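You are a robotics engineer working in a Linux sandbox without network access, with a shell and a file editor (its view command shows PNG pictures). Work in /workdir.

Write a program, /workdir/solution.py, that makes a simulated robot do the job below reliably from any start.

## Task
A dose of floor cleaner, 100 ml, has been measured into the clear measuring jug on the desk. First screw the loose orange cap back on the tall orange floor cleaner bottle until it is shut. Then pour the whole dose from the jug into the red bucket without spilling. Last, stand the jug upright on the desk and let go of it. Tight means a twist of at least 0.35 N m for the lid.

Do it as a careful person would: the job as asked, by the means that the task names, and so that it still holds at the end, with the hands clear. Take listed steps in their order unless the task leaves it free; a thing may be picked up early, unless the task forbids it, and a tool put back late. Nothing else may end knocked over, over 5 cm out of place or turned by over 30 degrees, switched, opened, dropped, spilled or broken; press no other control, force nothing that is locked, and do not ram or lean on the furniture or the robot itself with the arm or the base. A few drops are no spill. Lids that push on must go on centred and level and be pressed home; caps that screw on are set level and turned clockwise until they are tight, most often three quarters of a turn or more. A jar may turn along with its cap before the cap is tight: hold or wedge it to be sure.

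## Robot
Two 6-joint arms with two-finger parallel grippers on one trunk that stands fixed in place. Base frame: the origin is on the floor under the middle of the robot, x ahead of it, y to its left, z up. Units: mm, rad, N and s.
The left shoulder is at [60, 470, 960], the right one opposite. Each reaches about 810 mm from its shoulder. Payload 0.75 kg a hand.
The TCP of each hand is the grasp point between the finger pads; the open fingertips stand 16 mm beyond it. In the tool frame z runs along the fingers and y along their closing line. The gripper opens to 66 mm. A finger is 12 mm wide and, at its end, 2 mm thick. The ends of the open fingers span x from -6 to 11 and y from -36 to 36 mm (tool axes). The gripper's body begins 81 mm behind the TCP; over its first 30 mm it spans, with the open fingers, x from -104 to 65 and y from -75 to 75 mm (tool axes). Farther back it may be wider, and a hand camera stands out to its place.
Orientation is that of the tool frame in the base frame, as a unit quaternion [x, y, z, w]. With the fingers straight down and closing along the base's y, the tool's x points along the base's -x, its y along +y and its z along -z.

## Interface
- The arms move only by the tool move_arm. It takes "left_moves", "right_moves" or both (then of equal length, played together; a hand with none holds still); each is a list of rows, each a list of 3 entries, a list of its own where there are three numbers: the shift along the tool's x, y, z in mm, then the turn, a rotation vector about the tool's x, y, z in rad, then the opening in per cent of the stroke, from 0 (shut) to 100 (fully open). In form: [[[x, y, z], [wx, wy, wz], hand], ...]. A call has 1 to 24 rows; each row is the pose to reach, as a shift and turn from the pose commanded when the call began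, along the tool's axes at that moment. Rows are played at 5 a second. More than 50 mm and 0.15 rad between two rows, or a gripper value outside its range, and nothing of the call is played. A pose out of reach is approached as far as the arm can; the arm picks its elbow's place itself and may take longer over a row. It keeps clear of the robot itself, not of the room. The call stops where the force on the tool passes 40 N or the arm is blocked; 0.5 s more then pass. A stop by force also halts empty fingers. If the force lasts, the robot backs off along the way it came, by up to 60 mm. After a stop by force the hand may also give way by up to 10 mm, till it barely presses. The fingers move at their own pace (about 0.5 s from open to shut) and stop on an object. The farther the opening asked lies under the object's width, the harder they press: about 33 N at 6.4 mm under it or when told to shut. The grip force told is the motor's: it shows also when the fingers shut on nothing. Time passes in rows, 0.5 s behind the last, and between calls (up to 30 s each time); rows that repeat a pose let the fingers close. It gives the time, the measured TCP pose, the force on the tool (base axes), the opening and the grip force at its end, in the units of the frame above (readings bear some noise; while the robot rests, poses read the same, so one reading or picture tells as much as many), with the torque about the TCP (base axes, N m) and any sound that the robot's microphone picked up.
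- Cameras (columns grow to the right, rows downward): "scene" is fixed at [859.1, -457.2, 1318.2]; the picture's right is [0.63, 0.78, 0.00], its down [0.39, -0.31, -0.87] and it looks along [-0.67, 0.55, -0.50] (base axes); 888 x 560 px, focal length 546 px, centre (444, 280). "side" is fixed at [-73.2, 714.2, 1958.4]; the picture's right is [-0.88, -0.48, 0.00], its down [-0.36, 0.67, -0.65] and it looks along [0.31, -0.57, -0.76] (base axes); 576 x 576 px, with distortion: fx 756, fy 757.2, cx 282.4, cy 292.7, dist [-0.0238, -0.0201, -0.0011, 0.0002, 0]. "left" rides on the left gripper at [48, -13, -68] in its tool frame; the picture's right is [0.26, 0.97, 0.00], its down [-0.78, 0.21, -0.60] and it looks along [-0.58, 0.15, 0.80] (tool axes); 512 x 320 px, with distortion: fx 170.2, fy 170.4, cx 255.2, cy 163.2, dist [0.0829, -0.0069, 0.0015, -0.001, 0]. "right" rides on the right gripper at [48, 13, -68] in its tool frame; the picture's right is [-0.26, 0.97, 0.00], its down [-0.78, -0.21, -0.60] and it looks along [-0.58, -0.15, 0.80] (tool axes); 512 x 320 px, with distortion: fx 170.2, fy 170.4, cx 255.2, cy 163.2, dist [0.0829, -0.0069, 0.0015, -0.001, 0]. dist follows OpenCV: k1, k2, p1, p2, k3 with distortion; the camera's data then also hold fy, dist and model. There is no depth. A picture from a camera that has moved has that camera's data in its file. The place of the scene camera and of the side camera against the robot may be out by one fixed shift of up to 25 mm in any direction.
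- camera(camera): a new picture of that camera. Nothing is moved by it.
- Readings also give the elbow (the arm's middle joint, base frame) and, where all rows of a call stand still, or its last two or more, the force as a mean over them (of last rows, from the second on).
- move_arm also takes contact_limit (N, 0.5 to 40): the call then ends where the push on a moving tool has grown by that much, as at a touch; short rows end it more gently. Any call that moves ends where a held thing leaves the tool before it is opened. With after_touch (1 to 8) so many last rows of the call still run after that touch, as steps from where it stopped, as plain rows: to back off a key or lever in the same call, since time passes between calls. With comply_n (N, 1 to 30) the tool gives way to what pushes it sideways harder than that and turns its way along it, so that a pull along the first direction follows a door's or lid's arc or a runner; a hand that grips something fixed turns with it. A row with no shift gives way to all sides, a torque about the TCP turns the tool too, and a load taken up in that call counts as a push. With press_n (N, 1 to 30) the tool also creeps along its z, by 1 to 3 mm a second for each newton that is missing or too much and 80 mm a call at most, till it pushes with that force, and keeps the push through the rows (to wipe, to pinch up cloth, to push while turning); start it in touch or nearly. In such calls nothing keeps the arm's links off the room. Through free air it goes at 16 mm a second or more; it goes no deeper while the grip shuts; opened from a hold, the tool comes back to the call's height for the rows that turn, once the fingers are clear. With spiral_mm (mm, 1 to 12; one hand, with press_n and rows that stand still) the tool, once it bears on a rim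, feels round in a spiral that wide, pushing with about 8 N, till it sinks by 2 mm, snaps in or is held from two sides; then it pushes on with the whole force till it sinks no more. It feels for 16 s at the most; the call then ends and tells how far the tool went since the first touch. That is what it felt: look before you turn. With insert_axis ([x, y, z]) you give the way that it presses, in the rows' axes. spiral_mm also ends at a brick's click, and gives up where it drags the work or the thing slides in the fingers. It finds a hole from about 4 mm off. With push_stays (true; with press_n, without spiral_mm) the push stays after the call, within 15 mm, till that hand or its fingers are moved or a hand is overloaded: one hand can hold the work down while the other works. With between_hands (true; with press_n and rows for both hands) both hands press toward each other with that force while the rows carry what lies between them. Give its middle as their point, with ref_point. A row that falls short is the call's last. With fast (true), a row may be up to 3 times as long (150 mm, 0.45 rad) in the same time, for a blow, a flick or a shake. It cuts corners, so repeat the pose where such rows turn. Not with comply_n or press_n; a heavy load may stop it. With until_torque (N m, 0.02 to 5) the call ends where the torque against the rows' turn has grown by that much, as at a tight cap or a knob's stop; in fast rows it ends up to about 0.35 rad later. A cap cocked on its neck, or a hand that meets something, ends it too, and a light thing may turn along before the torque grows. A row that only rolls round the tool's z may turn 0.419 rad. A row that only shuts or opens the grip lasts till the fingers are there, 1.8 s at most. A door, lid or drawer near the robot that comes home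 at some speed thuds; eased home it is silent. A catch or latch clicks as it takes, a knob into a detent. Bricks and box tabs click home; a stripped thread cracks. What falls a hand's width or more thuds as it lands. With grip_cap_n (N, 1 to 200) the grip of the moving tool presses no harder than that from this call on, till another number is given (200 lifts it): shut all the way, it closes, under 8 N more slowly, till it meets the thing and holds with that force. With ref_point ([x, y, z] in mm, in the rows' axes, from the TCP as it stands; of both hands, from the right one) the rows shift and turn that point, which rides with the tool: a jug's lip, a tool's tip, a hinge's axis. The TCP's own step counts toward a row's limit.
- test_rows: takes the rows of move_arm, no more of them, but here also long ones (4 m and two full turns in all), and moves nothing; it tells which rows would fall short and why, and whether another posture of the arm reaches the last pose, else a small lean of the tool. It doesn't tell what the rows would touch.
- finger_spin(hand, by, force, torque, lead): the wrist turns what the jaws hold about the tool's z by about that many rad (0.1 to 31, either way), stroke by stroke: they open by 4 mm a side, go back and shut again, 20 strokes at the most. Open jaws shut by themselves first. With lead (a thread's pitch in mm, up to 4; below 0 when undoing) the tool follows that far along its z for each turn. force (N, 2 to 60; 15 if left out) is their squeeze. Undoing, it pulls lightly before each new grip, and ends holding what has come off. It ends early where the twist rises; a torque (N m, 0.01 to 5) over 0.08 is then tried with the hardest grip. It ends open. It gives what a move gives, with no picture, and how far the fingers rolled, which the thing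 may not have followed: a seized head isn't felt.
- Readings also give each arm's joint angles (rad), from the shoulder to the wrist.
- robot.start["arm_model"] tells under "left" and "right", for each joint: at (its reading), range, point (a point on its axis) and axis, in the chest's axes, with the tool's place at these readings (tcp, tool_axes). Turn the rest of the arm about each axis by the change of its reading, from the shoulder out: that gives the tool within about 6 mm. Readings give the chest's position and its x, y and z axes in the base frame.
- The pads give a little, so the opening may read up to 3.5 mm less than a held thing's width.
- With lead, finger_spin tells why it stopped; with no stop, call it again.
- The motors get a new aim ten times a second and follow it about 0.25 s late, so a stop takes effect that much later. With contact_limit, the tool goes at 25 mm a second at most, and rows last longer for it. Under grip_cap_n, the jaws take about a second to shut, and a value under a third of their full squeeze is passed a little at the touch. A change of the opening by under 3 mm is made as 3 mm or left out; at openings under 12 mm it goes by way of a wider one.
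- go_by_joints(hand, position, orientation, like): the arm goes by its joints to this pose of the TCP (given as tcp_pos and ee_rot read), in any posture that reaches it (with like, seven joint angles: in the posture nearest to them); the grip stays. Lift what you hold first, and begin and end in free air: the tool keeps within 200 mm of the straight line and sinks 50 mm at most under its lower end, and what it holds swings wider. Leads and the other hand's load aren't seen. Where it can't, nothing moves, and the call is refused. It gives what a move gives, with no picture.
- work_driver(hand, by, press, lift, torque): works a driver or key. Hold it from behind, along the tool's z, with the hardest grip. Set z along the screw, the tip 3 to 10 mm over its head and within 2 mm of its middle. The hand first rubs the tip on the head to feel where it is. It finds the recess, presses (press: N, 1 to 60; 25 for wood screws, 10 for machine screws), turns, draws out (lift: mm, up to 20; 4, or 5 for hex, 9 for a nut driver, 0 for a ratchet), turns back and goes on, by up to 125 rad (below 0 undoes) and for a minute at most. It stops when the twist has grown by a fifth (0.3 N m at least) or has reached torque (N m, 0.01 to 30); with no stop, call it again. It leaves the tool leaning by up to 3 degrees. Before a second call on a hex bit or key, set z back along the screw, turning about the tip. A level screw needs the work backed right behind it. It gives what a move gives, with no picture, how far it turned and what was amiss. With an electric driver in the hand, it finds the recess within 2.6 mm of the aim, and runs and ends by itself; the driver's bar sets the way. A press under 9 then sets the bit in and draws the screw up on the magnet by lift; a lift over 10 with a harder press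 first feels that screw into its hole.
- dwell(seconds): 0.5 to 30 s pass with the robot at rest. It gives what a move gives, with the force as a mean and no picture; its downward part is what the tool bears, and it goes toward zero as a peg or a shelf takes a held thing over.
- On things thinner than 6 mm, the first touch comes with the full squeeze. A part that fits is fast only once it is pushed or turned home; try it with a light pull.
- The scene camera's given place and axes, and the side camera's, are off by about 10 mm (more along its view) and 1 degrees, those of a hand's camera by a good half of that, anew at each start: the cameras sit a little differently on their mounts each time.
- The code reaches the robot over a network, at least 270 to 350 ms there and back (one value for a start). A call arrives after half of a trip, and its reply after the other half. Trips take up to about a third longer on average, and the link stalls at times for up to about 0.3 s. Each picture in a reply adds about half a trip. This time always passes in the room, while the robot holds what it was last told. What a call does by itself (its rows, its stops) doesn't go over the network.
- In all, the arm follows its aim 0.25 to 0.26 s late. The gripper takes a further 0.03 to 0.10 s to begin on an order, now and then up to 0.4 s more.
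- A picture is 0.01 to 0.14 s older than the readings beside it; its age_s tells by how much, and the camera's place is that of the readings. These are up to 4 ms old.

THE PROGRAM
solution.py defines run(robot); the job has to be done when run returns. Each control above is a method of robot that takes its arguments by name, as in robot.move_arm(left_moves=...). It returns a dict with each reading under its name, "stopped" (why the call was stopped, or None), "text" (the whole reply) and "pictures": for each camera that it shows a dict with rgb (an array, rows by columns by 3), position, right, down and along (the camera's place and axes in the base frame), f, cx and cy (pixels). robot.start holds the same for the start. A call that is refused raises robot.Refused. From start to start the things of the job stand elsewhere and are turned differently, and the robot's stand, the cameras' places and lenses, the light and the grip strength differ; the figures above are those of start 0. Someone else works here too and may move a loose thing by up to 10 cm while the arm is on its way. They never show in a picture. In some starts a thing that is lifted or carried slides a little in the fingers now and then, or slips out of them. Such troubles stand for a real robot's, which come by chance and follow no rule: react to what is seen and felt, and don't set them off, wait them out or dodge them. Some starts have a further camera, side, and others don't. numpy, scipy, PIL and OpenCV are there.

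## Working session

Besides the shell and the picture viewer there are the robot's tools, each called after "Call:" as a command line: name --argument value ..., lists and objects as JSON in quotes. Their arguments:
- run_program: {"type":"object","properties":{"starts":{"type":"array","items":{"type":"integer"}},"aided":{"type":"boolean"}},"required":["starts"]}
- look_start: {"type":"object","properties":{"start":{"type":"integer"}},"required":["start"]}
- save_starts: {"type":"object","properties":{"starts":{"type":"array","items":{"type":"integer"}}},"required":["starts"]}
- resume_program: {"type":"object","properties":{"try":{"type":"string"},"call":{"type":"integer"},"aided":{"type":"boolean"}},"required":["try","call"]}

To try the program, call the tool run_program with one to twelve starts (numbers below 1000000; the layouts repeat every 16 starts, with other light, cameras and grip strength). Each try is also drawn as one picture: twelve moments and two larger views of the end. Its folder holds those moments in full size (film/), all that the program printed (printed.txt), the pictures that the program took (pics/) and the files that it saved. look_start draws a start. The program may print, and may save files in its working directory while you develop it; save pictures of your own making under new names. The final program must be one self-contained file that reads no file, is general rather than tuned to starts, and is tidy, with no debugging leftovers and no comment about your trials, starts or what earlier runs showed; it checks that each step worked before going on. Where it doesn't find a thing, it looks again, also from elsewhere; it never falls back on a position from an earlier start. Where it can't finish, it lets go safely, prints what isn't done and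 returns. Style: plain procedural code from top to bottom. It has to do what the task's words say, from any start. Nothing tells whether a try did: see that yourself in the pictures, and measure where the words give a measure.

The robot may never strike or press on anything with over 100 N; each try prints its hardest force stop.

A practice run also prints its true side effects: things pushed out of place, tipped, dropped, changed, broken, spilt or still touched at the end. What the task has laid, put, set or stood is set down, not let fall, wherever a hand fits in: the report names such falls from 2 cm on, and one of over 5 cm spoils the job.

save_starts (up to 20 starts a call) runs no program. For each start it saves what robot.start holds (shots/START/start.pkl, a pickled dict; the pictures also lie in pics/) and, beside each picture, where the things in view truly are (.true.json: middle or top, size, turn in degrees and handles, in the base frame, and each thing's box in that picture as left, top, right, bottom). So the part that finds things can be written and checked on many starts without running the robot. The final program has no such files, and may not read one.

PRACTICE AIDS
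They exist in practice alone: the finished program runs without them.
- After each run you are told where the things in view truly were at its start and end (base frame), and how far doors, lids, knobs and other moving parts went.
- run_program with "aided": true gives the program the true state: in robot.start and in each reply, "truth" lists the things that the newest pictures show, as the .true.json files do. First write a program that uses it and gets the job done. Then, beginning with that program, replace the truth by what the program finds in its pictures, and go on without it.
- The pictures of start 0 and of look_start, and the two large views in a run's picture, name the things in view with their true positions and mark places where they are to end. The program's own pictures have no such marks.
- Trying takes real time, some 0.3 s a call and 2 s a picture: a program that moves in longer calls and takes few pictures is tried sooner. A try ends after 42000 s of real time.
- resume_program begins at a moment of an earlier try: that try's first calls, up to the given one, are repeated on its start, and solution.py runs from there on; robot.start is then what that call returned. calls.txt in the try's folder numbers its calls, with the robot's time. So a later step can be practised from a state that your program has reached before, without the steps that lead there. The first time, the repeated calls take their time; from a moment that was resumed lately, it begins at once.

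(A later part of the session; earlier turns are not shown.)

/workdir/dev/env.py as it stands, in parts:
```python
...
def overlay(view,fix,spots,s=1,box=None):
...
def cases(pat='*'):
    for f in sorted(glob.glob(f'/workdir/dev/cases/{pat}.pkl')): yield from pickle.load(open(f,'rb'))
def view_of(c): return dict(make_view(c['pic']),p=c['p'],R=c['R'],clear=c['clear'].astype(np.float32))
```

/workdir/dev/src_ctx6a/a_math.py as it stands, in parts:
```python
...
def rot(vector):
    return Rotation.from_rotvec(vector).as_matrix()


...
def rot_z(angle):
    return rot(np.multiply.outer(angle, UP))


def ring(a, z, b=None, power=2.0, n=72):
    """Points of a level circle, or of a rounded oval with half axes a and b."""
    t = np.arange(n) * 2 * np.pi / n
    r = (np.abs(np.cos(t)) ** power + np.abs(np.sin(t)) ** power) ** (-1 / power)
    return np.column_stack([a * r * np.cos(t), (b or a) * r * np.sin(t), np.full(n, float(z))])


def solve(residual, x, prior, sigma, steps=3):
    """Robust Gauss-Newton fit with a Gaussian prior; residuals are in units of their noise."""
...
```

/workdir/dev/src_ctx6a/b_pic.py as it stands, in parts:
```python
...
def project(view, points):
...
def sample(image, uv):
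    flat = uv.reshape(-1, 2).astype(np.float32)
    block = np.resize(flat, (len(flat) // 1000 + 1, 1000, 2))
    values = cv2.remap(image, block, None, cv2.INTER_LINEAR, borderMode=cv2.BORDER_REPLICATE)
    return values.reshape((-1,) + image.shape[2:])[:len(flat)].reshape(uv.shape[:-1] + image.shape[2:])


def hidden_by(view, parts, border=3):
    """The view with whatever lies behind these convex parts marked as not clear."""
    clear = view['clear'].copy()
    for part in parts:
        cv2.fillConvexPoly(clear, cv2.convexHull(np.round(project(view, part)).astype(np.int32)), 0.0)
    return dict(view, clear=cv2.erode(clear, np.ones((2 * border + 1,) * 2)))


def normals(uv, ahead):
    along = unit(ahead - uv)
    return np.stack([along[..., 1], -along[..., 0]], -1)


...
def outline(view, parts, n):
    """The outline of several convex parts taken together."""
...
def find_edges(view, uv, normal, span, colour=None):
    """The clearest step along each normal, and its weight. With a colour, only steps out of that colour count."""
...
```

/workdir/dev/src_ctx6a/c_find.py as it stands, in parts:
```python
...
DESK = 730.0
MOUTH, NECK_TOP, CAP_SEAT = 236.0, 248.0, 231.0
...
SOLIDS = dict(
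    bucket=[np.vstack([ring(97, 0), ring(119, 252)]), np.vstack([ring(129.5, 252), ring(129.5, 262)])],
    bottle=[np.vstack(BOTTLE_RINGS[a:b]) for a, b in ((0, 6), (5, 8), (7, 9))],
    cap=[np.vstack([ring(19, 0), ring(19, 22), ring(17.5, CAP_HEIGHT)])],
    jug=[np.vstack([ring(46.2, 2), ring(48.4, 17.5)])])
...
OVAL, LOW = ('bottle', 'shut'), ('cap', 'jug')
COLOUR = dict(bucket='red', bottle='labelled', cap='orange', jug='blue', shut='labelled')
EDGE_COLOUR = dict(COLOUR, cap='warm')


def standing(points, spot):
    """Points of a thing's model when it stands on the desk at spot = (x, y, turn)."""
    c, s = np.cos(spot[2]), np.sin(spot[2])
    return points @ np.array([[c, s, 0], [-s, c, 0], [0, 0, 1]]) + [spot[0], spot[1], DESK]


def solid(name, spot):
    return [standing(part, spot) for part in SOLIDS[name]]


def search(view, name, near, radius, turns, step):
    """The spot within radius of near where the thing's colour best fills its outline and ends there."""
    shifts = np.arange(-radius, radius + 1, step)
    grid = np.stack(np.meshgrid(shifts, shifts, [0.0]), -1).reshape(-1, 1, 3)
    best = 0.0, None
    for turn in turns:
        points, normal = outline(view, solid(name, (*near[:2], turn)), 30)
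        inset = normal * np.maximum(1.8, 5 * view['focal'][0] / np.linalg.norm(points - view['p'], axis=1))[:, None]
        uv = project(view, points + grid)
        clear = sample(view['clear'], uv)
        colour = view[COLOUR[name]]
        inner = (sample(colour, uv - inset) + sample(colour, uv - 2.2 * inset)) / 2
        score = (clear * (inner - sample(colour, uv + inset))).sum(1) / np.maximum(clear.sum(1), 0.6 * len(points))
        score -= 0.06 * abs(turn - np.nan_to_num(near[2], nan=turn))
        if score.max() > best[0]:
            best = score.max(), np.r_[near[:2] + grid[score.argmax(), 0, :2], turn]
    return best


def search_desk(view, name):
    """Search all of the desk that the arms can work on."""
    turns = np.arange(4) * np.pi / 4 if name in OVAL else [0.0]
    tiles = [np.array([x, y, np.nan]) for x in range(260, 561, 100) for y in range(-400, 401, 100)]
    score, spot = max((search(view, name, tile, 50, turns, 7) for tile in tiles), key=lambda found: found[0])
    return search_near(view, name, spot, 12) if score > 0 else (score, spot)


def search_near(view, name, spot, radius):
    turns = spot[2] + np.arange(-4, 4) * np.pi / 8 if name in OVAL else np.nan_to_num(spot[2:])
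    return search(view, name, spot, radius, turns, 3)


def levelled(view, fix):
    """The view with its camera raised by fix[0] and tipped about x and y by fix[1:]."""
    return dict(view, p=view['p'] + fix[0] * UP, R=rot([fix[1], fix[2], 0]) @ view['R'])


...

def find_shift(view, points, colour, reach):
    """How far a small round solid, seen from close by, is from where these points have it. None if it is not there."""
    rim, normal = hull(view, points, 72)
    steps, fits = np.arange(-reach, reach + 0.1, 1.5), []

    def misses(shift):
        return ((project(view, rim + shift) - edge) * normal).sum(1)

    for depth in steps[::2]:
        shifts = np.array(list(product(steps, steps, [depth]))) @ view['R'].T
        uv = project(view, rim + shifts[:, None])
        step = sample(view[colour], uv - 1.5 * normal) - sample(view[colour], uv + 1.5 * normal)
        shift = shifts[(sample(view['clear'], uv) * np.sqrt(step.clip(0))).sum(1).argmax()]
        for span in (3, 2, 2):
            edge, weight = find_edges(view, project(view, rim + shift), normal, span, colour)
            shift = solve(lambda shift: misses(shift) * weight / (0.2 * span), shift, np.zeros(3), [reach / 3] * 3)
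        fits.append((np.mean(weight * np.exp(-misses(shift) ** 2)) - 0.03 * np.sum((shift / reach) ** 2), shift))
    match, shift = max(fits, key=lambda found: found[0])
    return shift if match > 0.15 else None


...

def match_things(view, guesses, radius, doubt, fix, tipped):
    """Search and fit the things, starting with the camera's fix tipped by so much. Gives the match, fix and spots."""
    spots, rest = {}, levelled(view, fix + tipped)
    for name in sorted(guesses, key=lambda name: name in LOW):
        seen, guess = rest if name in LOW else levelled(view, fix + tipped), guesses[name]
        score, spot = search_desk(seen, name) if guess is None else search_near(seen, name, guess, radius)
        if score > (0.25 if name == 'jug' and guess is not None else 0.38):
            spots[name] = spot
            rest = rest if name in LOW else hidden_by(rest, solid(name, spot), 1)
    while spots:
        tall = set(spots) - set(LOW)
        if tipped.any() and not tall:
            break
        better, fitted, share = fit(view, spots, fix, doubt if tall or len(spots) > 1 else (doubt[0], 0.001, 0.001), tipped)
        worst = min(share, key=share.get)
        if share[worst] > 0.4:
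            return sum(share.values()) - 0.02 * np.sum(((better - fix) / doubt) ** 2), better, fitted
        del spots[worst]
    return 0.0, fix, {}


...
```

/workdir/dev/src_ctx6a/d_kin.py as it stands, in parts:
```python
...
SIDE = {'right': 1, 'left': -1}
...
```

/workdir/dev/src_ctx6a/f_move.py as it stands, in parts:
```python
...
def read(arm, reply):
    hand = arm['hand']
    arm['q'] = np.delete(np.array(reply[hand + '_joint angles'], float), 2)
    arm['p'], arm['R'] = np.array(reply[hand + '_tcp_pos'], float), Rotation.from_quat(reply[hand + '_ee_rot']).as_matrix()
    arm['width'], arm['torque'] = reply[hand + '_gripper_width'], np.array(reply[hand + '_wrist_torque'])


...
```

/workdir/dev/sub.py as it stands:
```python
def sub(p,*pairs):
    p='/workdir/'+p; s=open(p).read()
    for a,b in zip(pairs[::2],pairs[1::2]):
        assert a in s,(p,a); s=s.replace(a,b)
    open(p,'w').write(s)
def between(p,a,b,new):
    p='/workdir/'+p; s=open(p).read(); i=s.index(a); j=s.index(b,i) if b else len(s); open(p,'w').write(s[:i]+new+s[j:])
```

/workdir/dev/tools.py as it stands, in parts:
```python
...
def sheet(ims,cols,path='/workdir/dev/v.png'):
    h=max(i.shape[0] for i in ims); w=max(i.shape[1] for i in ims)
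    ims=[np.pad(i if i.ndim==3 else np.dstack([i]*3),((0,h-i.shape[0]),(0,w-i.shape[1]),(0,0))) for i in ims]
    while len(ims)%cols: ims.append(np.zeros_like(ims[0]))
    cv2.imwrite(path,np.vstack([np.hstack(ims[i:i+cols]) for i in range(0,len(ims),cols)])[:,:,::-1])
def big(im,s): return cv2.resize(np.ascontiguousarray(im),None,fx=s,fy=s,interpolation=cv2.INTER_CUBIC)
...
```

```bash
cd /workdir && cat dev/env.py dev/cases.py dev/log.py dev/wrap.py dev/rep.py dev/sub.py; ls dev dev/cases | head -150
```

```text
import sys; sys.path.insert(0,'/workdir/dev')
from tools import *
import time
for _f in sorted(glob.glob('/workdir/src/*.py')): exec(compile(open(_f).read(),_f,'exec'))
def shot(st):
    S=pickle.load(open(f'/workdir/shots/{st}/start.pkl','rb')); T={}
    for f in glob.glob(f'/workdir/shots/{st}/pics/*.true.json'):
        for t in json.load(open(f))['things']: T[t['name']]=t
    return S,spots_of(T.values())
def spots_of(ts):
    o={}
    for t in ts:
        k={'cleaner bottle':'bottle','measuring jug':'jug','bucket':'bucket','lid':'cap'}.get(t['name'])
        if k:
            o[k]=np.r_[t['centre'][:2],np.radians(t['yaw'])]
            if k=='jug': o[k][2]+=np.pi; o[k][:2]+=14.7*toward(o[k][2])[:2]
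    return o
def overlay(view,fix,spots,s=1,box=None):
    v=levelled(view,fix); im=view['image'].astype(np.uint8); off=(0,0)
    if box is not None: im=im[box[1]:box[3],box[0]:box[2]]; off=box[:2]
    im=big(im,s)
    for n,sp in spots.items():
        for pts,nr,c in edge_model(v,n,sp):
            uv=project(v,standing(pts,sp)); draw(im,uv[sample(view['clear'],uv)>.5][::2],s,off=off,dots=True)
    return im

CAPS={0:(320,-230),1:(320,-180),2:(370,-130),3:(320,-180),4:(370,-130),5:(320,-180),6:(270,-230),7:(320,-130),8:(320,-130),9:(270,-230),10:(320,-180),11:(320,-180),12:(370,-180),13:(270,-230),14:(320,-130),15:(320,-180)}
def layout(st):
    T=shot(st)[1]; T['cap']=np.r_[CAPS[st],0.]; return T
class Fake:
    def __init__(s,L): s.start=L[0][2]; s.pic=None
    def camera(s,camera): return s.pic
def replay(run):
    """yields (i, camera name, arm (or right), truth spots) at each camera call, with arms read up to there"""
    L=load(run); rb=Fake(L); A=dict(zip(SIDE,make_arms(rb)))
    for i,(n,kw,o) in enumerate(L):
        if n=='camera':
            rb.pic=o; yield i,kw['camera'],A.get(kw['camera'],A['right']),spots_of(o.get('truth') or [])
        else:
            for a in A.values(): read(a,o)
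def moves(run,a=0,b=None):
    for i,(n,kw,o) in list(enumerate(load(run)))[a:b]:
        if n=='camera': print(i,'cam',kw['camera'])
        else:
            h='left' if 'left_moves' in kw or kw.get('hand')=='left' else 'right'
            print(i,n[:4],h,o[h+'_tcp_pos'],'F',o[h+'_force'],'Tz',o[h+'_wrist_torque'][2],'w',o[h+'_gripper_width'],(o['stopped'] or '')[:40])

class Replayer:
    """a robot that answers with the logged replies, in order"""
    class Refused(Exception): pass
    def __init__(s,run): s.L=load(run); s.start=s.L[0][2]; s.n=0; s.last=s.start
    def __getattr__(s,name):
        def call(**kw):
            s.n+=1
            if s.n>=len(s.L) or s.L[s.n][0]!=name: raise StopIteration(f'diverged at {s.n} {name}')
            return s.L[s.n][2]
        return call
def cases(pat='*'):
    for f in sorted(glob.glob(f'/workdir/dev/cases/{pat}.pkl')): yield from pickle.load(open(f,'rb'))
def view_of(c): return dict(make_view(c['pic']),p=c['p'],R=c['R'],clear=c['clear'].astype(np.float32))
# python3 dev/cases.py RUN... : replays each run through its own code and stores every look (picture, pose, mount, masks, things, truth) in dev/cases/RUN.pkl
import sys,subprocess
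if len(sys.argv)>2:
    for r in sys.argv[1:]: subprocess.run([sys.executable,__file__,r])
    sys.exit()
exec(open('/workdir/dev/env.py').read())
RUN=sys.argv[1].rstrip('/'); exec(open(RUN+'/solution.py').read().split('import pickle\n')[0])
C=[]; _hv=hand_view; _fv=fixed_view
def keep(arm,v,kind,cam):
    f=sys._getframe(2); names=[]; name=None
    while f: 
        names.append(f.f_code.co_name)
        if f.f_code.co_name=='sight': name=f.f_locals['name']
        f=f.f_back
    o=RB.L[RB.n][2]; off=arm.get('offset',np.zeros(3))*(cam in SIDE)
    C.append(dict(run=RUN[5:],n=RB.n,cam=cam,caller=names,name=name,pic=o['pictures'][cam],p=v['p']-off,R=v['R'],clear=v['clear']>0.5,tcp=(arm['p'],arm['R']),
      load=arm['load'] and {k:np.copy(x) if k!='name' else x for k,x in arm['load'].items() if k in('name','p','R')},things={k:s.copy() for k,s in arm['things'].items()},truth=spots_of(o.get('truth') or [])))
    return v
def hand_view(arm): return keep(arm,_hv(arm),'hand',arm['hand'])
def fixed_view(arm,camera): return keep(arm,_fv(arm,camera),'fixed',camera)
RB=Replayer(RUN)
import io,contextlib
try:
    with contextlib.redirect_stdout(io.StringIO()): run(RB)
except (StopIteration,RuntimeError) as e: print('end:',e)
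known={}
for c in C[::-1]: known.update(c['truth'])
for c in C: known.update(c['truth']); c['truth']=dict(known)
os.makedirs('/workdir/dev/cases',exist_ok=True); pickle.dump(C,open('/workdir/dev/cases/'+RUN[5:]+'.pkl','wb')); print(RUN,len(C),RB.n,len(RB.L))
import pickle
np.set_printoptions(precision=2, suppress=True, linewidth=170)
class Log:
    def __init__(self, robot):
        self.r = robot; self.start = robot.start; self.Refused = robot.Refused; self.n = 0; self.last = robot.start
        self.f = open('log.pkl', 'wb'); pickle.dump(('start', {}, robot.start), self.f)
    def __getattr__(self, name):
        fn = getattr(self.r, name)
        def call(**kw):
            out = fn(**kw); self.n += 1
            if name != 'camera': self.last = out
            if name != 'camera' and (out.get('stopped') and 'torque grew' not in out['stopped'] or 'out of reach' in out['text']): print('  !', self.n, [l[:70] for l in out['text'].split('\n') if 'reach' in l or 'stopped' in l or 'rolled' in l or 'first touch' in l])
            pickle.dump((name, kw, out), self.f); self.f.flush()
            return out
        return call
def show(tag, arm, p=None):
    r = arm['robot'].last; h = arm['hand']
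    print(tag, '#%d' % arm['robot'].n, 'p', arm['p'] if p is None else arm['p'] - p, 'q', arm['q'][3:], 'F', np.array(r[h + '_force']), 'T', arm['torque'], 'w', arm['width'])
def truth(robot, tag, cam, *names):
    for t in robot.camera(camera=cam).get('truth', []):
        if any(n in t['name'] for n in names): print(tag, t['name'], t.get('centre'), t.get('yaw'), t.get('tilt'), t.get('foot_top_z'))
def with_pictures(robot):
    if 'scene' not in robot.start.get('pictures', {}):
        P = {}
        for c in ('scene', 'side', 'left', 'right'):
            if c in SIDE and robot.start[c + '_gripper_width'] < 65: continue
            try: P[c] = robot.r.camera(camera=c)['pictures'][c]
            except robot.Refused: pass
        robot.start['pictures'] = P
    return robot
def tr(robot, name, cam='right'):
    return ([t for t in robot.camera(camera=cam).get('truth', []) if t['name'].endswith(name)] or [dict(centre=None, tilt=None)])[0]
_run, _feel, _blue, _stroke, _hook, _sight = run, feel_down, blue_in_jug, stroke, hook_cap, sight
AH = []
def tru(arm, cam=None):
    T = arm['robot'].r.camera(camera=cam or arm['hand']).get('truth') or []
    return {t['name'].split()[-1]: t for t in T}
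def hook_cap(right, R, ahead, neck):
    AH[:] = [ahead]; ok = _hook(right, R, ahead, neck); AH.clear(); print('hook', ok, '#%d' % right['robot'].n); return ok
def feel_down(arm, lowest):
    r = _feel(arm, lowest); o = ' felt %s %.0f' % (r, arm['p'][2] - lowest)
    if AH and 'truth' in arm['robot'].start:
        T = tru(arm)
        if 'lid' in T and 'bottle' in T:
            c = np.array(T['lid']['centre']); d = c - T['bottle']['centre']
            o += ' lid u%.0f s%.0f z%.0f t%d' % (d @ AH[0], d @ np.cross(UP, AH[0]), c[2], T['lid']['tilt'])
    print(o, end=';'); return r
def blue_in_jug(left):
    b = _blue(left); print(' blue %.2f' % b, end=';'); return b
def stroke(right, pose, turn):
    r = _stroke(right, pose, turn); print(' stroke %.2f %s' % r, end=';'); return r
def sight(arm, name, radius):
    _sight(arm, name, radius)
    if np.linalg.norm(arm['offset']) > 20 or abs(arm['fix'][0]) > 12: print(' sight#%d' % arm['robot'].n, name, arm['offset'][:2].round(), '%.0f' % arm['fix'][0], end=';')
def run(robot): _run(Log(robot))
# usage: python3 dev/rep.py RUN first last [cols] : replays logged replies through the run's own (or current, with NEW=1) code; overlays of looks in [first,last]
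exec(open('/workdir/dev/env.py').read())
RUN=sys.argv[1]; A,B=int(sys.argv[2]),int(sys.argv[3])
if not os.environ.get('NEW'): exec(open(RUN+'/solution.py').read().split('import pickle\n')[0])
ims=[]; _ft=find_things; CASES=[]
def find_things(view,guesses,radius,doubt,fix=np.zeros(3)):
    f,s=_ft(view,guesses,radius,doubt,fix); T=spots_of(RB.L[RB.n][2].get('truth') or [])
    if 'bottle' in T: T['shut']=T['bottle']
    if RB.n>B: raise StopIteration('past')
    if RB.n>=A:
        print(RB.n,RB.L[RB.n][1].get('camera'),'fix',f,' '.join(f'{n}{(s[n]-T[n])[:2].round(0) if n in T else s[n][:2].round(0)}' for n in s),'| missing',[n for n in guesses if n not in s])
        im=overlay(view,f,s,1)
        for n,g in guesses.items():
            if n not in s and g is not None:
                v=levelled(view,f); draw(im,project(v,outline(v,solid(n,g),30)[0]),1,(255,0,255),dots=True)
        if im.shape[0]==320: cv2.putText(im,str(RB.n),(4,310),0,.7,(255,255,0),2); ims.append(im)
        CASES.append((RB.n,view,{k:(None if g is None else g.copy()) for k,g in guesses.items()},radius,doubt,fix,T))
    return f,s
RB=Replayer(RUN)
try: run(RB)
except (StopIteration,RuntimeError) as e: print('end:',e)
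if ims: sheet(ims[-12:],int(sys.argv[4]) if len(sys.argv)>4 else 3)
pickle.dump(CASES,open('/tmp/cases.pkl','wb'))
def sub(p,*pairs):
    p='/workdir/'+p; s=open(p).read()
    for a,b in zip(pairs[::2],pairs[1::2]):
        assert a in s,(p,a); s=s.replace(a,b)
    open(p,'w').write(s)
def between(p,a,b,new):
    p='/workdir/'+p; s=open(p).read(); i=s.index(a); j=s.index(b,i) if b else len(s); open(p,'w').write(s[:i]+new+s[j:])
dev:
base.py
build.sh
calib.py
cases
cases.py
db.py
db2.py
e1.py
e10.py
e11.py
e12.py
e13.py
e14.py
e15.py
e16.py
e17.py
e18.py
e2.py
e3.py
e4.py
e5.py
e6.py
e7.py
e8.py
e9.py
env.py
fing.py
headtest.py
lagdata.py
log.py
mot.py
plantest.py
prof.py
rep.py
scene0.png
scene1.png
scene2.png
scene3.png
src_ctx4
src_ctx6a
sub.py
tools.py
v.png
v2.png
vis0.py
vistest.py
wrap.py

dev/cases:
019_start1.pkl
032_start2.pkl
032_start3.pkl
032_start4.pkl
032_start5.pkl
```

```bash
cd /workdir && cat dev/tools.py && cat > /tmp/l.py <<'E'
exec(open('/workdir/dev/env.py').read())
for c in cases():
    if c['name']: print(c['run'],c['n'],c['cam'],c['name'],c['caller'][2:4],c['p'].round(0), c['load'] and c['load']['name'])
E
python3 /tmp/l.py
```

```text
import pickle, json, glob, sys, os
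import numpy as np, cv2
from scipy.spatial.transform import Rotation as Rot
from scipy.optimize import least_squares
np.set_printoptions(precision=2, suppress=True, linewidth=170)
def load(d):
    out=[]
    if not d.startswith('runs'): d=sorted(glob.glob(f'/workdir/runs/{d}*'))[-1]
    with open(d+'/log.pkl','rb') as f:
        while True:
            try: out.append(pickle.load(f))
            except EOFError: break
    return out
def camR(c):
    R=np.column_stack([c['right'],c['down'],c['along']]); u,_,v=np.linalg.svd(R); return u@v
def camK(c): return np.array([[c['f'],0,c['cx']],[0,c.get('fy',c['f']),c['cy']],[0,0,1.]]), np.array(c.get('dist',np.zeros(5)),float)
def proj(c,P,R=None,p=None):
    R=camR(c) if R is None else R; p=c['position'] if p is None else p
    X=(np.atleast_2d(P)-p)@R; K,d=camK(c)
    return cv2.projectPoints(X.reshape(-1,1,3).astype(float),np.zeros(3),np.zeros(3),K,d)[0].reshape(-1,2)
def circle(c,r,n=60):
    a=np.linspace(0,2*np.pi,n); return np.array(c,float)+r*np.column_stack([np.cos(a),np.sin(a),0*a])
def sheet(ims,cols,path='/workdir/dev/v.png'):
    h=max(i.shape[0] for i in ims); w=max(i.shape[1] for i in ims)
    ims=[np.pad(i if i.ndim==3 else np.dstack([i]*3),((0,h-i.shape[0]),(0,w-i.shape[1]),(0,0))) for i in ims]
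    while len(ims)%cols: ims.append(np.zeros_like(ims[0]))
    cv2.imwrite(path,np.vstack([np.hstack(ims[i:i+cols]) for i in range(0,len(ims),cols)])[:,:,::-1])
def big(im,s): return cv2.resize(np.ascontiguousarray(im),None,fx=s,fy=s,interpolation=cv2.INTER_CUBIC)
def draw(im,uv,s=1,col=(0,255,0),off=(0,0),dots=False):
    q=np.round((((np.asarray(uv)-off)+0.5)*s-0.5)*16).clip(-1e6,1e6).astype(np.int32)
    if dots:
        for a in q: cv2.circle(im,tuple(int(v) for v in a),20,col,-1,cv2.LINE_AA,4)
    else: cv2.polylines(im,[q],False,col,1,cv2.LINE_AA,4)
def pics(L): return [(i,n,c) for i,(name,kw,o) in enumerate(L) for n,c in (o.get('pictures') or {}).items()]
032_start2 9 right bottle ['approach', 'make_room'] [ 380.  -76. 1119.] None
032_start2 14 right bottle ['approach', 'make_room'] [ 376.  -67. 1083.] None
032_start2 59 right bottle ['approach', 'make_room'] [ 371.  -76. 1119.] None
032_start2 64 right bottle ['approach', 'make_room'] [ 369.  -71. 1088.] None
032_start2 93 right cap ['approach', 'pick_cap'] [ 379. -161.  952.] None
032_start2 98 right cap ['approach', 'pick_cap'] [ 375. -132.  891.] None
032_start2 109 right bottle ['find_neck', 'put_cap_on'] [ 329.  -43. 1141.] cap
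032_start2 181 left shut ['approach', 'hold_bottle'] [255. -85. 890.] None
032_start2 182 scene shut ['approach', 'hold_bottle'] [ 558. -145. 2218.] None
032_start2 187 left shut ['approach', 'hold_bottle'] [312. -62. 905.] None
032_start2 196 right shut ['approach', 'tighten_cap'] [ 402. -119. 1150.] None
032_start2 197 scene shut ['approach', 'tighten_cap'] [ 558. -145. 2218.] None
032_start2 202 right shut ['approach', 'tighten_cap'] [ 431. -112. 1131.] None
032_start2 203 right shut ['approach', 'tighten_cap'] [ 431. -112. 1131.] None
032_start2 234 left shut ['approach', 'hold_bottle'] [287. -33. 982.] None
032_start2 239 left shut ['approach', 'hold_bottle'] [296. -25. 988.] None
032_start2 248 right shut ['approach', 'tighten_cap'] [ 424. -120. 1147.] None
032_start2 249 right shut ['approach', 'tighten_cap'] [ 424. -120. 1147.] None
032_start2 254 right shut ['approach', 'tighten_cap'] [ 438. -121. 1099.] None
032_start3 10 right cap ['approach', 'pick_cap'] [ 316. -259.  917.] None
032_start3 15 right cap ['approach', 'pick_cap'] [ 308. -249.  858.] None
032_start3 24 right bottle ['find_neck', 'put_cap_on'] [ 321.  -98. 1113.] cap
032_start3 84 left shut ['approach', 'hold_bottle'] [293. -63. 994.] None
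032_start3 89 left shut ['approach', 'hold_bottle'] [332. -55. 980.] None
032_start3 98 right shut ['approach', 'tighten_cap'] [ 435. -159. 1143.] None
032_start3 103 right shut ['approach', 'tighten_cap'] [ 443. -163. 1102.] None
032_start3 168 left jug ['approach', 'take_jug'] [205.   6. 992.] None
032_start3 173 left jug ['approach', 'take_jug'] [231.  16. 934.] None
032_start4 9 right bottle ['approach', 'make_room'] [ 417. -135. 1118.] None
032_start4 14 right bottle ['approach', 'make_room'] [ 421. -125. 1082.] None
032_start4 39 right cap ['approach', 'pick_cap'] [ 346. -153.  950.] None
032_start4 44 right cap ['approach', 'pick_cap'] [ 371. -135.  890.] None
032_start4 55 right bottle ['find_neck', 'put_cap_on'] [ 496. -194. 1127.] cap
032_start4 134 right cap ['approach', 'pick_cap'] [ 348. -143.  943.] None
032_start4 139 right cap ['approach', 'pick_cap'] [ 367. -130.  890.] None
032_start4 150 right bottle ['find_neck', 'put_cap_on'] [ 496. -201. 1125.] cap
032_start4 223 right bottle ['approach', 'make_room'] [ 498. -186. 1117.] None
032_start4 228 right bottle ['approach', 'make_room'] [ 496. -179. 1078.] None
032_start4 257 right cap ['approach', 'pick_cap'] [ 353. -134.  940.] None
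032_start4 262 right cap ['approach', 'pick_cap'] [ 368. -125.  891.] None
032_start4 269 right bottle ['find_neck', 'put_cap_on'] [ 400.  -94. 1128.] cap
032_start4 321 left shut ['approach', 'hold_bottle'] [ 370.  -33. 1000.] None
032_start4 322 scene shut ['approach', 'hold_bottle'] [ 103.  -89. 1854.] None
032_start4 327 left shut ['approach', 'hold_bottle'] [353. -72. 989.] None
032_start4 336 right shut ['approach', 'tighten_cap'] [ 471. -186. 1147.] None
032_start4 340 right shut ['approach', 'tighten_cap'] [ 484. -184. 1104.] None
032_start4 387 left jug ['approach', 'take_jug'] [198.  73. 992.] None
032_start4 392 left jug ['approach', 'take_jug'] [227.  47. 964.] None
032_start5 9 right cap ['approach', 'pick_cap'] [ 316. -269.  924.] None
032_start5 14 right cap ['approach', 'pick_cap'] [ 305. -253.  860.] None
032_start5 21 right bottle ['find_neck', 'put_cap_on'] [ 315. -104. 1113.] cap
032_start5 74 left shut ['approach', 'hold_bottle'] [313.   2. 982.] None
032_start5 75 scene shut ['approach', 'hold_bottle'] [ 469. -155. 1866.] None
032_start5 80 left shut ['approach', 'hold_bottle'] [362. -13. 994.] None
032_start5 87 right shut ['approach', 'tighten_cap'] [ 423. -150. 1142.] None
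032_start5 92 right shut ['approach', 'tighten_cap'] [ 419. -147. 1099.] None
```

```bash
cd /workdir && cat > /tmp/l.py <<'E'
exec(open('/workdir/dev/env.py').read())
ims=[]
for c in cases():
    if c['name']=='jug' : ims.append(big(c['pic']['rgb'],1.5))
print(len(ims)); sheet(ims,2)
E
python3 /tmp/l.py
```

```text
4
```

View /workdir/dev/v.png

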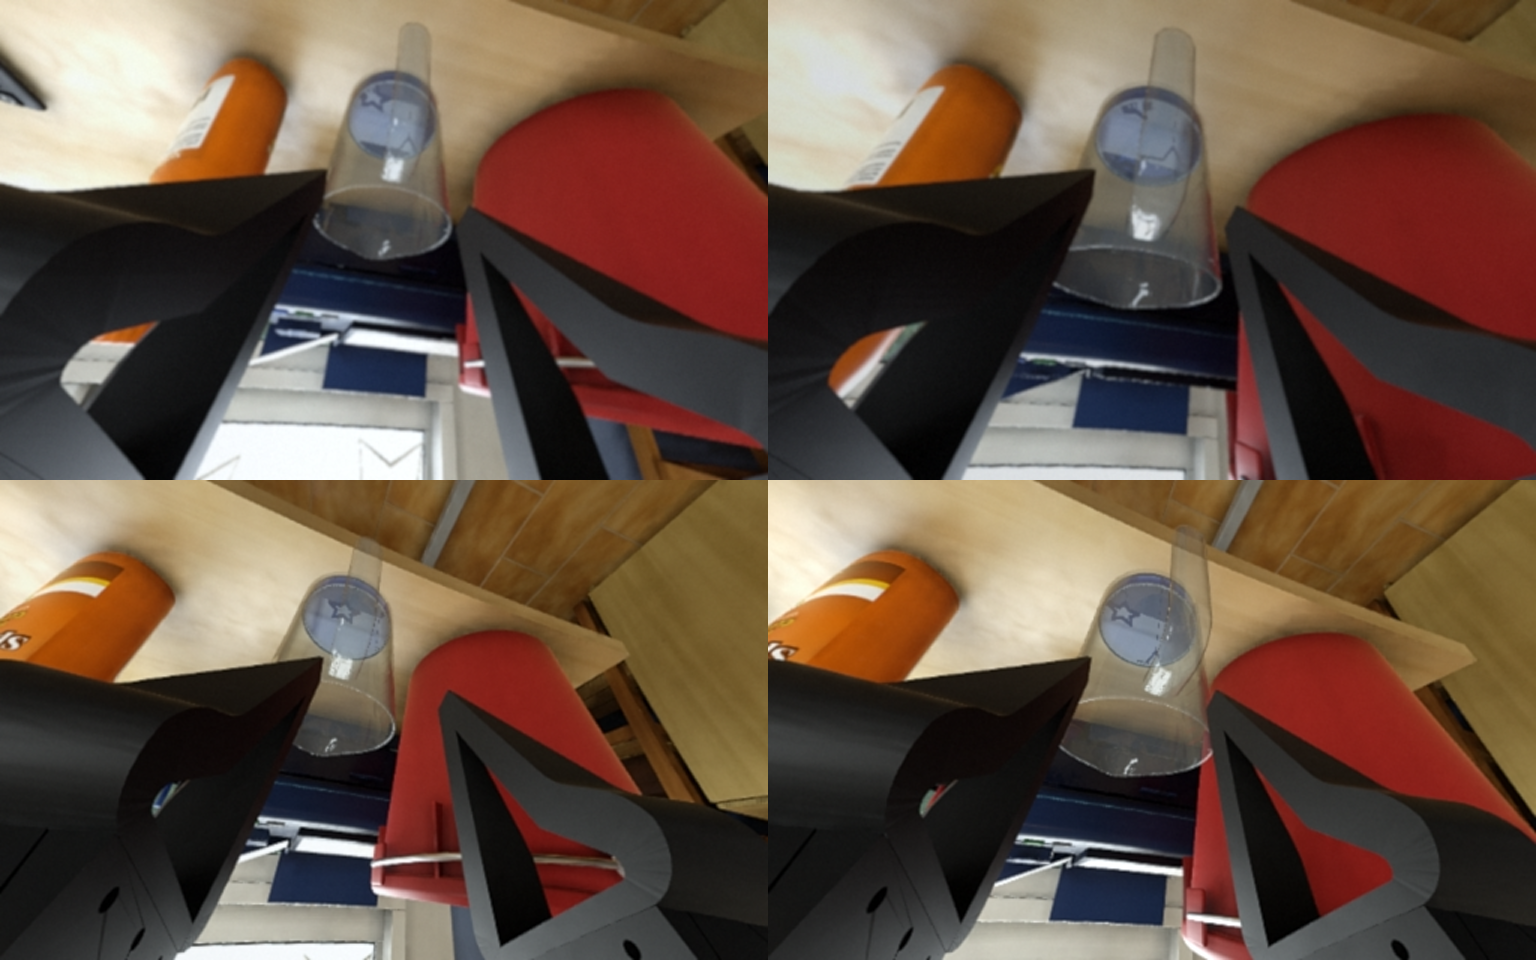

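```bash
cd /workdir && cat > /tmp/ed.py <<'E'
exec(open('/workdir/dev/sub.py').read())
between('src/c_find.py','def search(view, name, near','def search_desk','''def fill(view, name, spot, shifts):
    """For each shift of a thing from its spot: how well its colour fills its outline and ends there, and how much of it is in view."""
    points, normal = outline(view, solid(name, spot), 30)
    inset = normal * np.maximum(1.8, 5 * view['focal'][0] / np.linalg.norm(points - view['p'], axis=1))[:, None]
    uv = project(view, points + shifts[:, None])
    clear, colour = sample(view['clear'], uv), view[COLOUR[name]]
    inner = (sample(colour, uv - inset) + sample(colour, uv - 2.2 * inset)) / 2
    return (clear * (inner - sample(colour, uv + inset))).mean(1), clear.mean(1)


def level_shifts(radius, step):
    steps = np.arange(-radius, radius + 1, step)
    return np.array(list(product(steps, steps, [0.0])))


def search(view, name, near, radius, turns, step):
    """The best spot for a thing within radius of near, with its score."""
    shifts, best = level_shifts(radius, step), (0.0, None)
    for turn in turns:
        filled, clear = fill(view, name, (*near[:2], turn), shifts)
        score = filled / np.maximum(clear, 0.6) - 0.06 * abs(turn - np.nan_to_num(near[2], nan=turn))
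        if score.max() > best[0]:
            best = score.max(), np.r_[near[:2] + shifts[score.argmax(), :2], turn]
    return best


''')
between('src/c_find.py','def levelled(','def find_shift','''def placed(view, fix):
    """The view with its camera shifted by fix[:3] and turned by fix[3:]."""
    return dict(view, p=view['p'] + fix[:3], R=rot(fix[3:]) @ view['R'])


def edge_model(view, name, spot):
    """Model points of a thing's edges in this view, with their normals and the colour that ends there."""
    points, normal = outline(view, solid(name, spot), 50 if name in OVAL else 90)
    edges = [((points - [spot[0], spot[1], DESK]) @ rot_z(spot[2]), normal, EDGE_COLOUR[name])]
    above = view['p'][2] - DESK - MOUTH
    if name == 'bottle' and above > 30:
        mouth = ring(15.4 if above < 160 else 16.5, MOUTH)  # from close by, the inner edge of the rim is the clearer one
        uv = project(view, standing(mouth, spot))
        edges.append((mouth, normals(uv, np.roll(uv, -1, 0)), None))
    return edges


def fit(view, spots, slack, fix, doubt, start):
    """Fit the camera's fix and the things' spots to the edges in the picture. The fit begins with the fix start.

    The fix may be off by about doubt, each spot by its slack. Gives the fix, the spots and, for each thing, the shares of
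    its edges that are in view and that matched."""
    names = list(spots)
    prior, sigma = np.concatenate([fix, *spots.values()]), np.concatenate([doubt, *(slack[name] for name in names)])
    x = np.r_[start, prior[6:]]

    def where(x, k, points):
        return standing(points, x[6 + 3 * k:9 + 3 * k])

    def misses(x):
        camera = placed(view, x[:6])
        return np.concatenate([((project(camera, where(x, k, points)) - edge) * normal).sum(1)
                               for k, points, normal, edge in found]) / noise

    for span in (10, 7, 5, 3, 3, 3):
        seen, found, facts = placed(view, x[:6]), [], []
        for k, name in enumerate(names):
            for points, normal, colour in edge_model(seen, name, x[6 + 3 * k:9 + 3 * k]):
                uv, per_mm = project(seen, where(x, k, points)), view['focal'][0] / np.linalg.norm(where(x, k, points) - seen['p'], axis=1)
                edge, weight = find_edges(view, uv, normal, span, colour)
                found.append((k, points, normal, edge))
                facts.append([np.full(len(uv), k), sample(view['clear'], uv), weight, np.hypot(0.15 * span, 0.5 * per_mm)])
        owner, clear, weight, noise = np.hstack(facts)
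        x = solve(lambda x: misses(x) * weight, x, prior, sigma / 3)  # neighbouring edge points err alike
    matched = (np.abs(misses(x)) < 2) & (weight > 0)
    return (x[:6], {name: x[6 + 3 * k:9 + 3 * k] for k, name in enumerate(names)},
            {name: (clear[owner == k].mean(), matched[owner == k].mean()) for k, name in enumerate(names)})


''')
between('src/c_find.py','def match_things',None,'''def match_things(view, guesses, firm, radius, fix, doubt, start):
    """Search and fit the things, beginning with the fix start. Gives the match, the fix and the spots."""
    spots, slack = {name: guesses[name] for name in firm}, {name: FIRM if name in firm else FREE for name in guesses}
    if firm:
        shifts = level_shifts(radius, 3)
        score = sum(fill(placed(view, start), name, spots[name], shifts)[0] for name in firm)
        start = start - np.r_[shifts[(score - 0.03 * np.sum((shifts / doubt[0]) ** 2, 1)).argmax()], 0, 0, 0]
    seen = rest = placed(view, start)
    for name in sorted(guesses, key=lambda name: name in LOW):
        if name not in firm:
            guess, among = guesses[name], rest if name in LOW else seen
            score, spot = search_desk(among, name) if guess is None else search_near(among, name, guess, radius)
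            if score > (0.25 if name == 'jug' and guess is not None else 0.38):
                spots[name] = spot
        if name in spots and name not in LOW:
            rest = hidden_by(rest, solid(name, spots[name]), 1)
    while spots:
        better, fitted, shares = fit(view, spots, slack, fix, doubt, start)
        match = {name: matched / max(in_view, 0.15 if name in firm else 0.4) for name, (in_view, matched) in shares.items()}
        worst = min(match, key=match.get)
        if match[worst] > 0.4:
            return sum(np.sqrt(matched) for _, matched in shares.values()) - 0.02 * np.sum(((better - fix) / doubt) ** 2), better, fitted
        del spots[worst]
    return -np.inf, fix, {}


def find_things(view, guesses, firm, radius, fix, doubt):
    """Find the things named in guesses, each near its guess, or anywhere on the desk if it has none.

    The spots of those named in firm are known, and they tell where the camera is. Gives its fix and the spots found."""
    tips = [np.zeros(3)] + [1.2 * sign * axis * doubt[3:] for axis in np.eye(3)[:2] for sign in (1, -1) if doubt[3] > 0.02]
    return max((match_things(view, guesses, firm, radius, fix, np.array(doubt), fix + np.r_[0, 0, 0, tip]) for tip in tips),
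               key=lambda match: match[0])[1:]
''')
sub('src/c_find.py',"EDGE_COLOUR = dict(COLOUR, cap='warm')\n","EDGE_COLOUR = dict(COLOUR, cap='warm')\nFIRM, FREE = (4, 4, 0.15), (120, 120, 1.0)\n")
sub('dev/env.py','v=levelled(view,fix)','v=placed(view,fix)')
E
python3 /tmp/ed.py
cat > dev/loctest.py <<'E'
# usage: loctest.py [filter expr] : joint locate on stored sights; ref = fit with true spots
exec(open('/workdir/dev/env.py').read())
FIL=sys.argv[1] if len(sys.argv)>1 else 'True'; D=np.array((25,25,7,.05,.05,.04)); ims=[]
KEY=dict(cap=(0,0,21),bottle=(0,0,236),shut=(0,0,245),jug=(-77,0,120))
def key(v,f,n,s): w=placed(v,f); return v['R']@((standing(np.array(KEY[n],float),s)-w['p'])@w['R'])
for c in cases():
    n=c['name']
    if not n or c['cam'] not in SIDE or not eval(FIL): continue
    v=view_of(c); K=c['things']; T=dict(c['truth']); T['shut']=T['bottle']; T={k:T[k] for k in K}
    if c['load']: v=hidden_by(v,[c['tcp'][0]+(c['load']['p']+SOLIDS['cap'][0]@c['load']['R'].T)@c['tcp'][1].T],0)
    t=time.time(); f,s=find_things(v,K,set(K),60,np.zeros(6),D); t=time.time()-t
    F0=FIRM; FIRM=(.5,.5,.02); fr,sr=find_things(v,T,set(T),60,np.zeros(6),D); FIRM=F0
    if n in s and n in sr:
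        if n=='jug': s[n][2]=K[n][2]; sr[n][2]=T[n][2]
        d=key(v,f,n,s[n])-key(v,fr,n,sr[n])
    else: d=None
    print(c['run'][-1],c['n'],c['cam'][0],n,'d',d if d is None else d.round(0),'fix',f[:3].round(0),f[3:],'ref',fr[:3].round(0),fr[3:],''.join(k[1] for k in s),''.join(k[1] for k in sr),'%.1f'%t)
    im=overlay(v,f,s); cv2.putText(im,c['run'][-1]+' '+str(c['n']),(4,310),0,.7,(255,255,0),2); ims.append(im)
sheet(ims[:12],3)
E
python3 dev/loctest.py
```

```text
2 9 r bottle d [ 0. -0.  0.] fix [ 8.  1. -8.] [ 0.01  0.01 -0.01] ref [  6.   3. -10.] [ 0.03 -0.    0.04] uuo uuo 1.0
2 14 r bottle d [ 0. -0. -1.] fix [ 9. -4. -5.] [ 0.01  0.02 -0.  ] ref [ 6.  3. -8.] [0.04 0.   0.04] uo uuo 1.3
2 59 r bottle d [-0. -0.  1.] fix [ 8. -1. -8.] [0.02 0.01 0.  ] ref [ 5.  2. -9.] [ 0.04 -0.    0.05] uuo uuo 1.0
2 64 r bottle d [-1. -0.  1.] fix [ 8. -7. -6.] [0.02 0.02 0.  ] ref [ 8.  7. -5.] [ 0.03  0.02 -0.01] uo uo 1.2
2 93 r cap d [ 0. -0.  2.] fix [  4. -11.  -2.] [ 0.02 -0.03  0.  ] ref [ 4. -4. -1.] [ 0.03 -0.03 -0.  ] a a 1.2
2 98 r cap d [-0.  0. -0.] fix [  9. -11.   0.] [ 0.    0.01 -0.  ] ref [ 9. -2. -0.] [0.   0.01 0.  ] a a 1.2
2 109 r bottle d [-0. -0.  0.] fix [ -6. -11.  -6.] [0.   0.01 0.01] ref [-3.  6. -5.] [0.01 0.02 0.04] uo uo 0.7
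2 181 l shut d [-20.  -6.  -7.] fix [-10. -11.  -3.] [ 0.05  0.01 -0.01] ref [-6.  1. -3.] [0.   0.04 0.03] hu hu 0.6
2 187 l shut d [-6. -1.  1.] fix [-17. -13.  -5.] [ 0.07  0.03 -0.03] ref [ 1.  6. -1.] [0.02 0.06 0.04] hu hu 0.6
2 196 r shut d [-0.  0. -0.] fix [-29. -22.  -8.] [ 0.05 -0.   -0.07] ref [ 0.  5. -8.] [ 0.04 -0.    0.04] hu hu 0.6
2 202 r shut d [-1. -7.  7.] fix [-26. -23.   3.] [ 0.02 -0.01 -0.  ] ref [-3.  3. 10.] [ 0.01 -0.02  0.03] hu hu 0.6
2 203 r shut d [-0. -4.  4.] fix [-26. -23.   5.] [ 0.01 -0.   -0.  ] ref [-0.  3.  9.] [ 0.01 -0.    0.02] hu hu 0.6
2 234 l shut d [ 0. -0.  0.] fix [15. -8. -7.] [ 0.05  0.01 -0.01] ref [14.  5. -7.] [0.05 0.01 0.03] hu hu 0.7
2 239 l shut d [ 0. -0.  0.] fix [13. -8. -3.] [ 0.05  0.01 -0.  ] ref [14.  9. -3.] [ 0.05  0.01 -0.  ] h h 0.7
2 248 r shut d [-0.  2. -3.] fix [-2. -8. -1.] [ 0.02 -0.01 -0.  ] ref [ 0.  8. -4.] [ 0.03 -0.01  0.04] huu huu 0.4
2 249 r shut d [-0.  1. -1.] fix [-3. -7. -1.] [ 0.02 -0.01 -0.  ] ref [-1.  8. -2.] [ 0.03 -0.02  0.04] huu huu 0.4
2 254 r shut d [ 0.  1. -2.] fix [ -4. -10.  -4.] [ 0.03 -0.   -0.01] ref [-0.  7. -6.] [0.04 0.   0.03] hu hu 0.6
3 10 r cap d [ 0. -0.  0.] fix [ 1. -1. -5.] [ 0.06 -0.   -0.03] ref [-6.  4. -5.] [ 0.06 -0.   -0.1 ] auo auo 0.9
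3 15 r cap d [ 0.  0. -0.] fix [ 3. -1. -6.] [ 0.06  0.   -0.  ] ref [-5.  4. -6.] [ 0.06 -0.   -0.1 ] au au 1.1
3 24 r bottle d [-1.  0.  1.] fix [-2.  3. -4.] [0.08 0.05 0.02] ref [ 4.  3. -4.] [ 0.08  0.04 -0.04] uo uo 0.9
3 84 l shut d [-1.  0. -0.] fix [-3. -8.  3.] [ 0.05 -0.01  0.  ] ref [-2. -9.  2.] [ 0.05 -0.02 -0.02] hu h 0.7
3 89 l shut d [-0.  0. -0.] fix [-4. -7. -0.] [ 0.05 -0.02 -0.  ] ref [ -3. -10.  -1.] [ 0.05 -0.02 -0.01] h h 0.8
3 98 r shut d [-0.  0.  0.] fix [-9.  7. -5.] [ 0.06 -0.   -0.  ] ref [-9.  1. -5.] [ 0.06 -0.   -0.04] huu huu 0.4
3 103 r shut d [ 0. -1.  1.] fix [-9.  6. -5.] [ 0.06 -0.   -0.  ] ref [-7.  2. -5.] [ 0.06  0.   -0.05] hu hu 0.6
3 168 l jug d [ 2.  9. -3.] fix [  3. -18.   2.] [ 0.05  0.01 -0.  ] ref [7. 4. 2.] [ 0.01  0.01 -0.05] uu huu 0.7
3 173 l jug d [-2.  9. -3.] fix [  2. -17.  -1.] [ 0.06  0.01 -0.  ] ref [ 0.  4. -4.] [ 0.01 -0.01 -0.06] uu uu 0.7
4 9 r bottle d [-0. -0.  0.] fix [-2.  0. -5.] [-0.    0.03 -0.01] ref [ 7. -0. -5.] [-0.    0.04  0.01] uuo uuo 1.0
4 14 r bottle d [-1. -0.  1.] fix [ 2. -0. -7.] [-0.    0.04 -0.01] ref [ 8. -0. -6.] [-0.    0.04  0.01] uuo uuo 1.0
4 39 r cap d [-0. -0.  0.] fix [-4. -8. -9.] [ 0.    0.01 -0.02] ref [ 2. -8. -9.] [ 0.    0.   -0.02] au au 1.1
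4 44 r cap d [-0. -0. -0.] fix [-3. -7. -8.] [-0.01 -0.   -0.03] ref [ 3. -8. -8.] [-0.   -0.   -0.03] au au 1.1
4 55 r bottle d [ 0. -1.  2.] fix [-10.   3.  -5.] [ 0.02  0.02 -0.02] ref [ 2.  2. -4.] [0.02 0.02 0.01] uuo uuo 0.5
4 134 r cap d [-0. -0.  1.] fix [ 0. -4. -9.] [-0.    0.01 -0.02] ref [-1. -9. -9.] [ 0.   -0.01 -0.02] au au 1.1
4 139 r cap d [-0. -0. -0.] fix [-0. -4. -8.] [-0.02  0.   -0.01] ref [  3. -10.  -9.] [ 0.   -0.01 -0.03] au au 1.1
4 150 r bottle d [ 0. -1.  1.] fix [-9.  4. -4.] [ 0.02  0.02 -0.01] ref [ 2.  1. -4.] [0.03 0.02 0.01] uuo uuo 0.5
4 223 r bottle d [ 0. -0.  1.] fix [-5. -1. -9.] [ 0.02  0.   -0.06] ref [-4. -2. -7.] [0.01 0.01 0.01] auuo auuo 0.9
4 228 r bottle d [ 0. -0.  1.] fix [-0.  4. -6.] [ 0.01 -0.   -0.01] ref [-4. -1. -6.] [0.01 0.01 0.01] auuo auuo 0.7
4 257 r cap d [-0.  0.  1.] fix [ 14.  -0. -10.] [-0.    0.01 -0.02] ref [ 4. -7. -9.] [-0.    0.01 -0.02] au au 1.1
4 262 r cap d [-0.  0. -0.] fix [16.  2. -8.] [-0.02  0.02 -0.  ] ref [ 4. -8. -8.] [-0.    0.   -0.02] au au 1.1
4 269 r bottle d [-0.  0.  1.] fix [ 17.  -3. -10.] [ 0.    0.05 -0.01] ref [ 11.  -9. -10.] [ 0.01  0.05 -0.01] uo uo 0.8
4 321 l shut d [ 0. -0. -0.] fix [31. 24.  5.] [-0.06  0.03  0.01] ref [38. 24.  6.] [-0.06  0.03  0.01] h h 0.7
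4 327 l shut d [ 1. -1. -0.] fix [31. 23.  2.] [-0.05  0.03  0.01] ref [36. 19.  3.] [-0.05  0.04  0.06] h h 0.7
4 336 r shut d [-0. -0.  0.] fix [-9.  2. -1.] [-0.01  0.01  0.01] ref [-2.  0. -1.] [-0.01  0.01  0.02] hu hu 0.6
4 340 r shut d [ 0. -2.  1.] fix [-7.  3. -4.] [-0.    0.01 -0.  ] ref [ 1. -3. -4.] [0.01 0.02 0.01] hu hu 0.6
4 387 l jug d [ 1.  6. -6.] fix [ 8. -1.  2.] [0.04 0.09 0.06] ref [16. 22. -7.] [0.03 0.06 0.01] huu u 0.6
4 392 l jug d [-2. -6. -1.] fix [ 9. 16.  3.] [-0.01  0.1   0.04] ref [19. 10.  1.] [0.01 0.09 0.09] uu huu 0.6
5 9 r cap d [ 0. -0.  0.] fix [ 3. -6. -4.] [ 0.02 -0.01 -0.01] ref [-0.  0. -3.] [ 0.01 -0.   -0.  ] auo auo 0.9
5 14 r cap d [ 0. -0.  0.] fix [ 4. -7. -5.] [ 0.   -0.02 -0.01] ref [-1. -0. -5.] [ 0.01 -0.01 -0.01] auu auu 0.9
5 21 r bottle d [-1.  0.  2.] fix [ 14. -14.  -6.] [-0.    0.04  0.03] ref [ 6. -3. -6.] [0.   0.03 0.03] uuo uuo 0.7
5 74 l shut d [-0.  0.  0.] fix [ -8. -14.  -2.] [-0.    0.03 -0.  ] ref [ -7. -10.  -2.] [-0.    0.03 -0.  ] h h 0.8
5 80 l shut d [ 1. -1. -0.] fix [ -5. -10.   1.] [-0.01  0.03 -0.03] ref [-3. -7.  2.] [ 0.    0.03 -0.04] h h 0.7
5 87 r shut d [-1.  0. -4.] fix [-1.  3. -0.] [0.   0.01 0.01] ref [ 1.  3. -4.] [0.01 0.01 0.03] huu huu 0.4
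5 92 r shut d [-1. -3. -1.] fix [-2. -1. -1.] [ 0.    0.01 -0.01] ref [ 2. -2. -3.] [0.02 0.01 0.03] huu hu 0.4
```

```bash
cd /workdir && python3 dev/loctest.py "n=='jug' or (c['run'][-1],c['n']) in [('2',181),('2',187),('2',202),('2',254),('4',327),('5',80),('5',92),('3',103)]" >/dev/null
```

```text
(no output)
```

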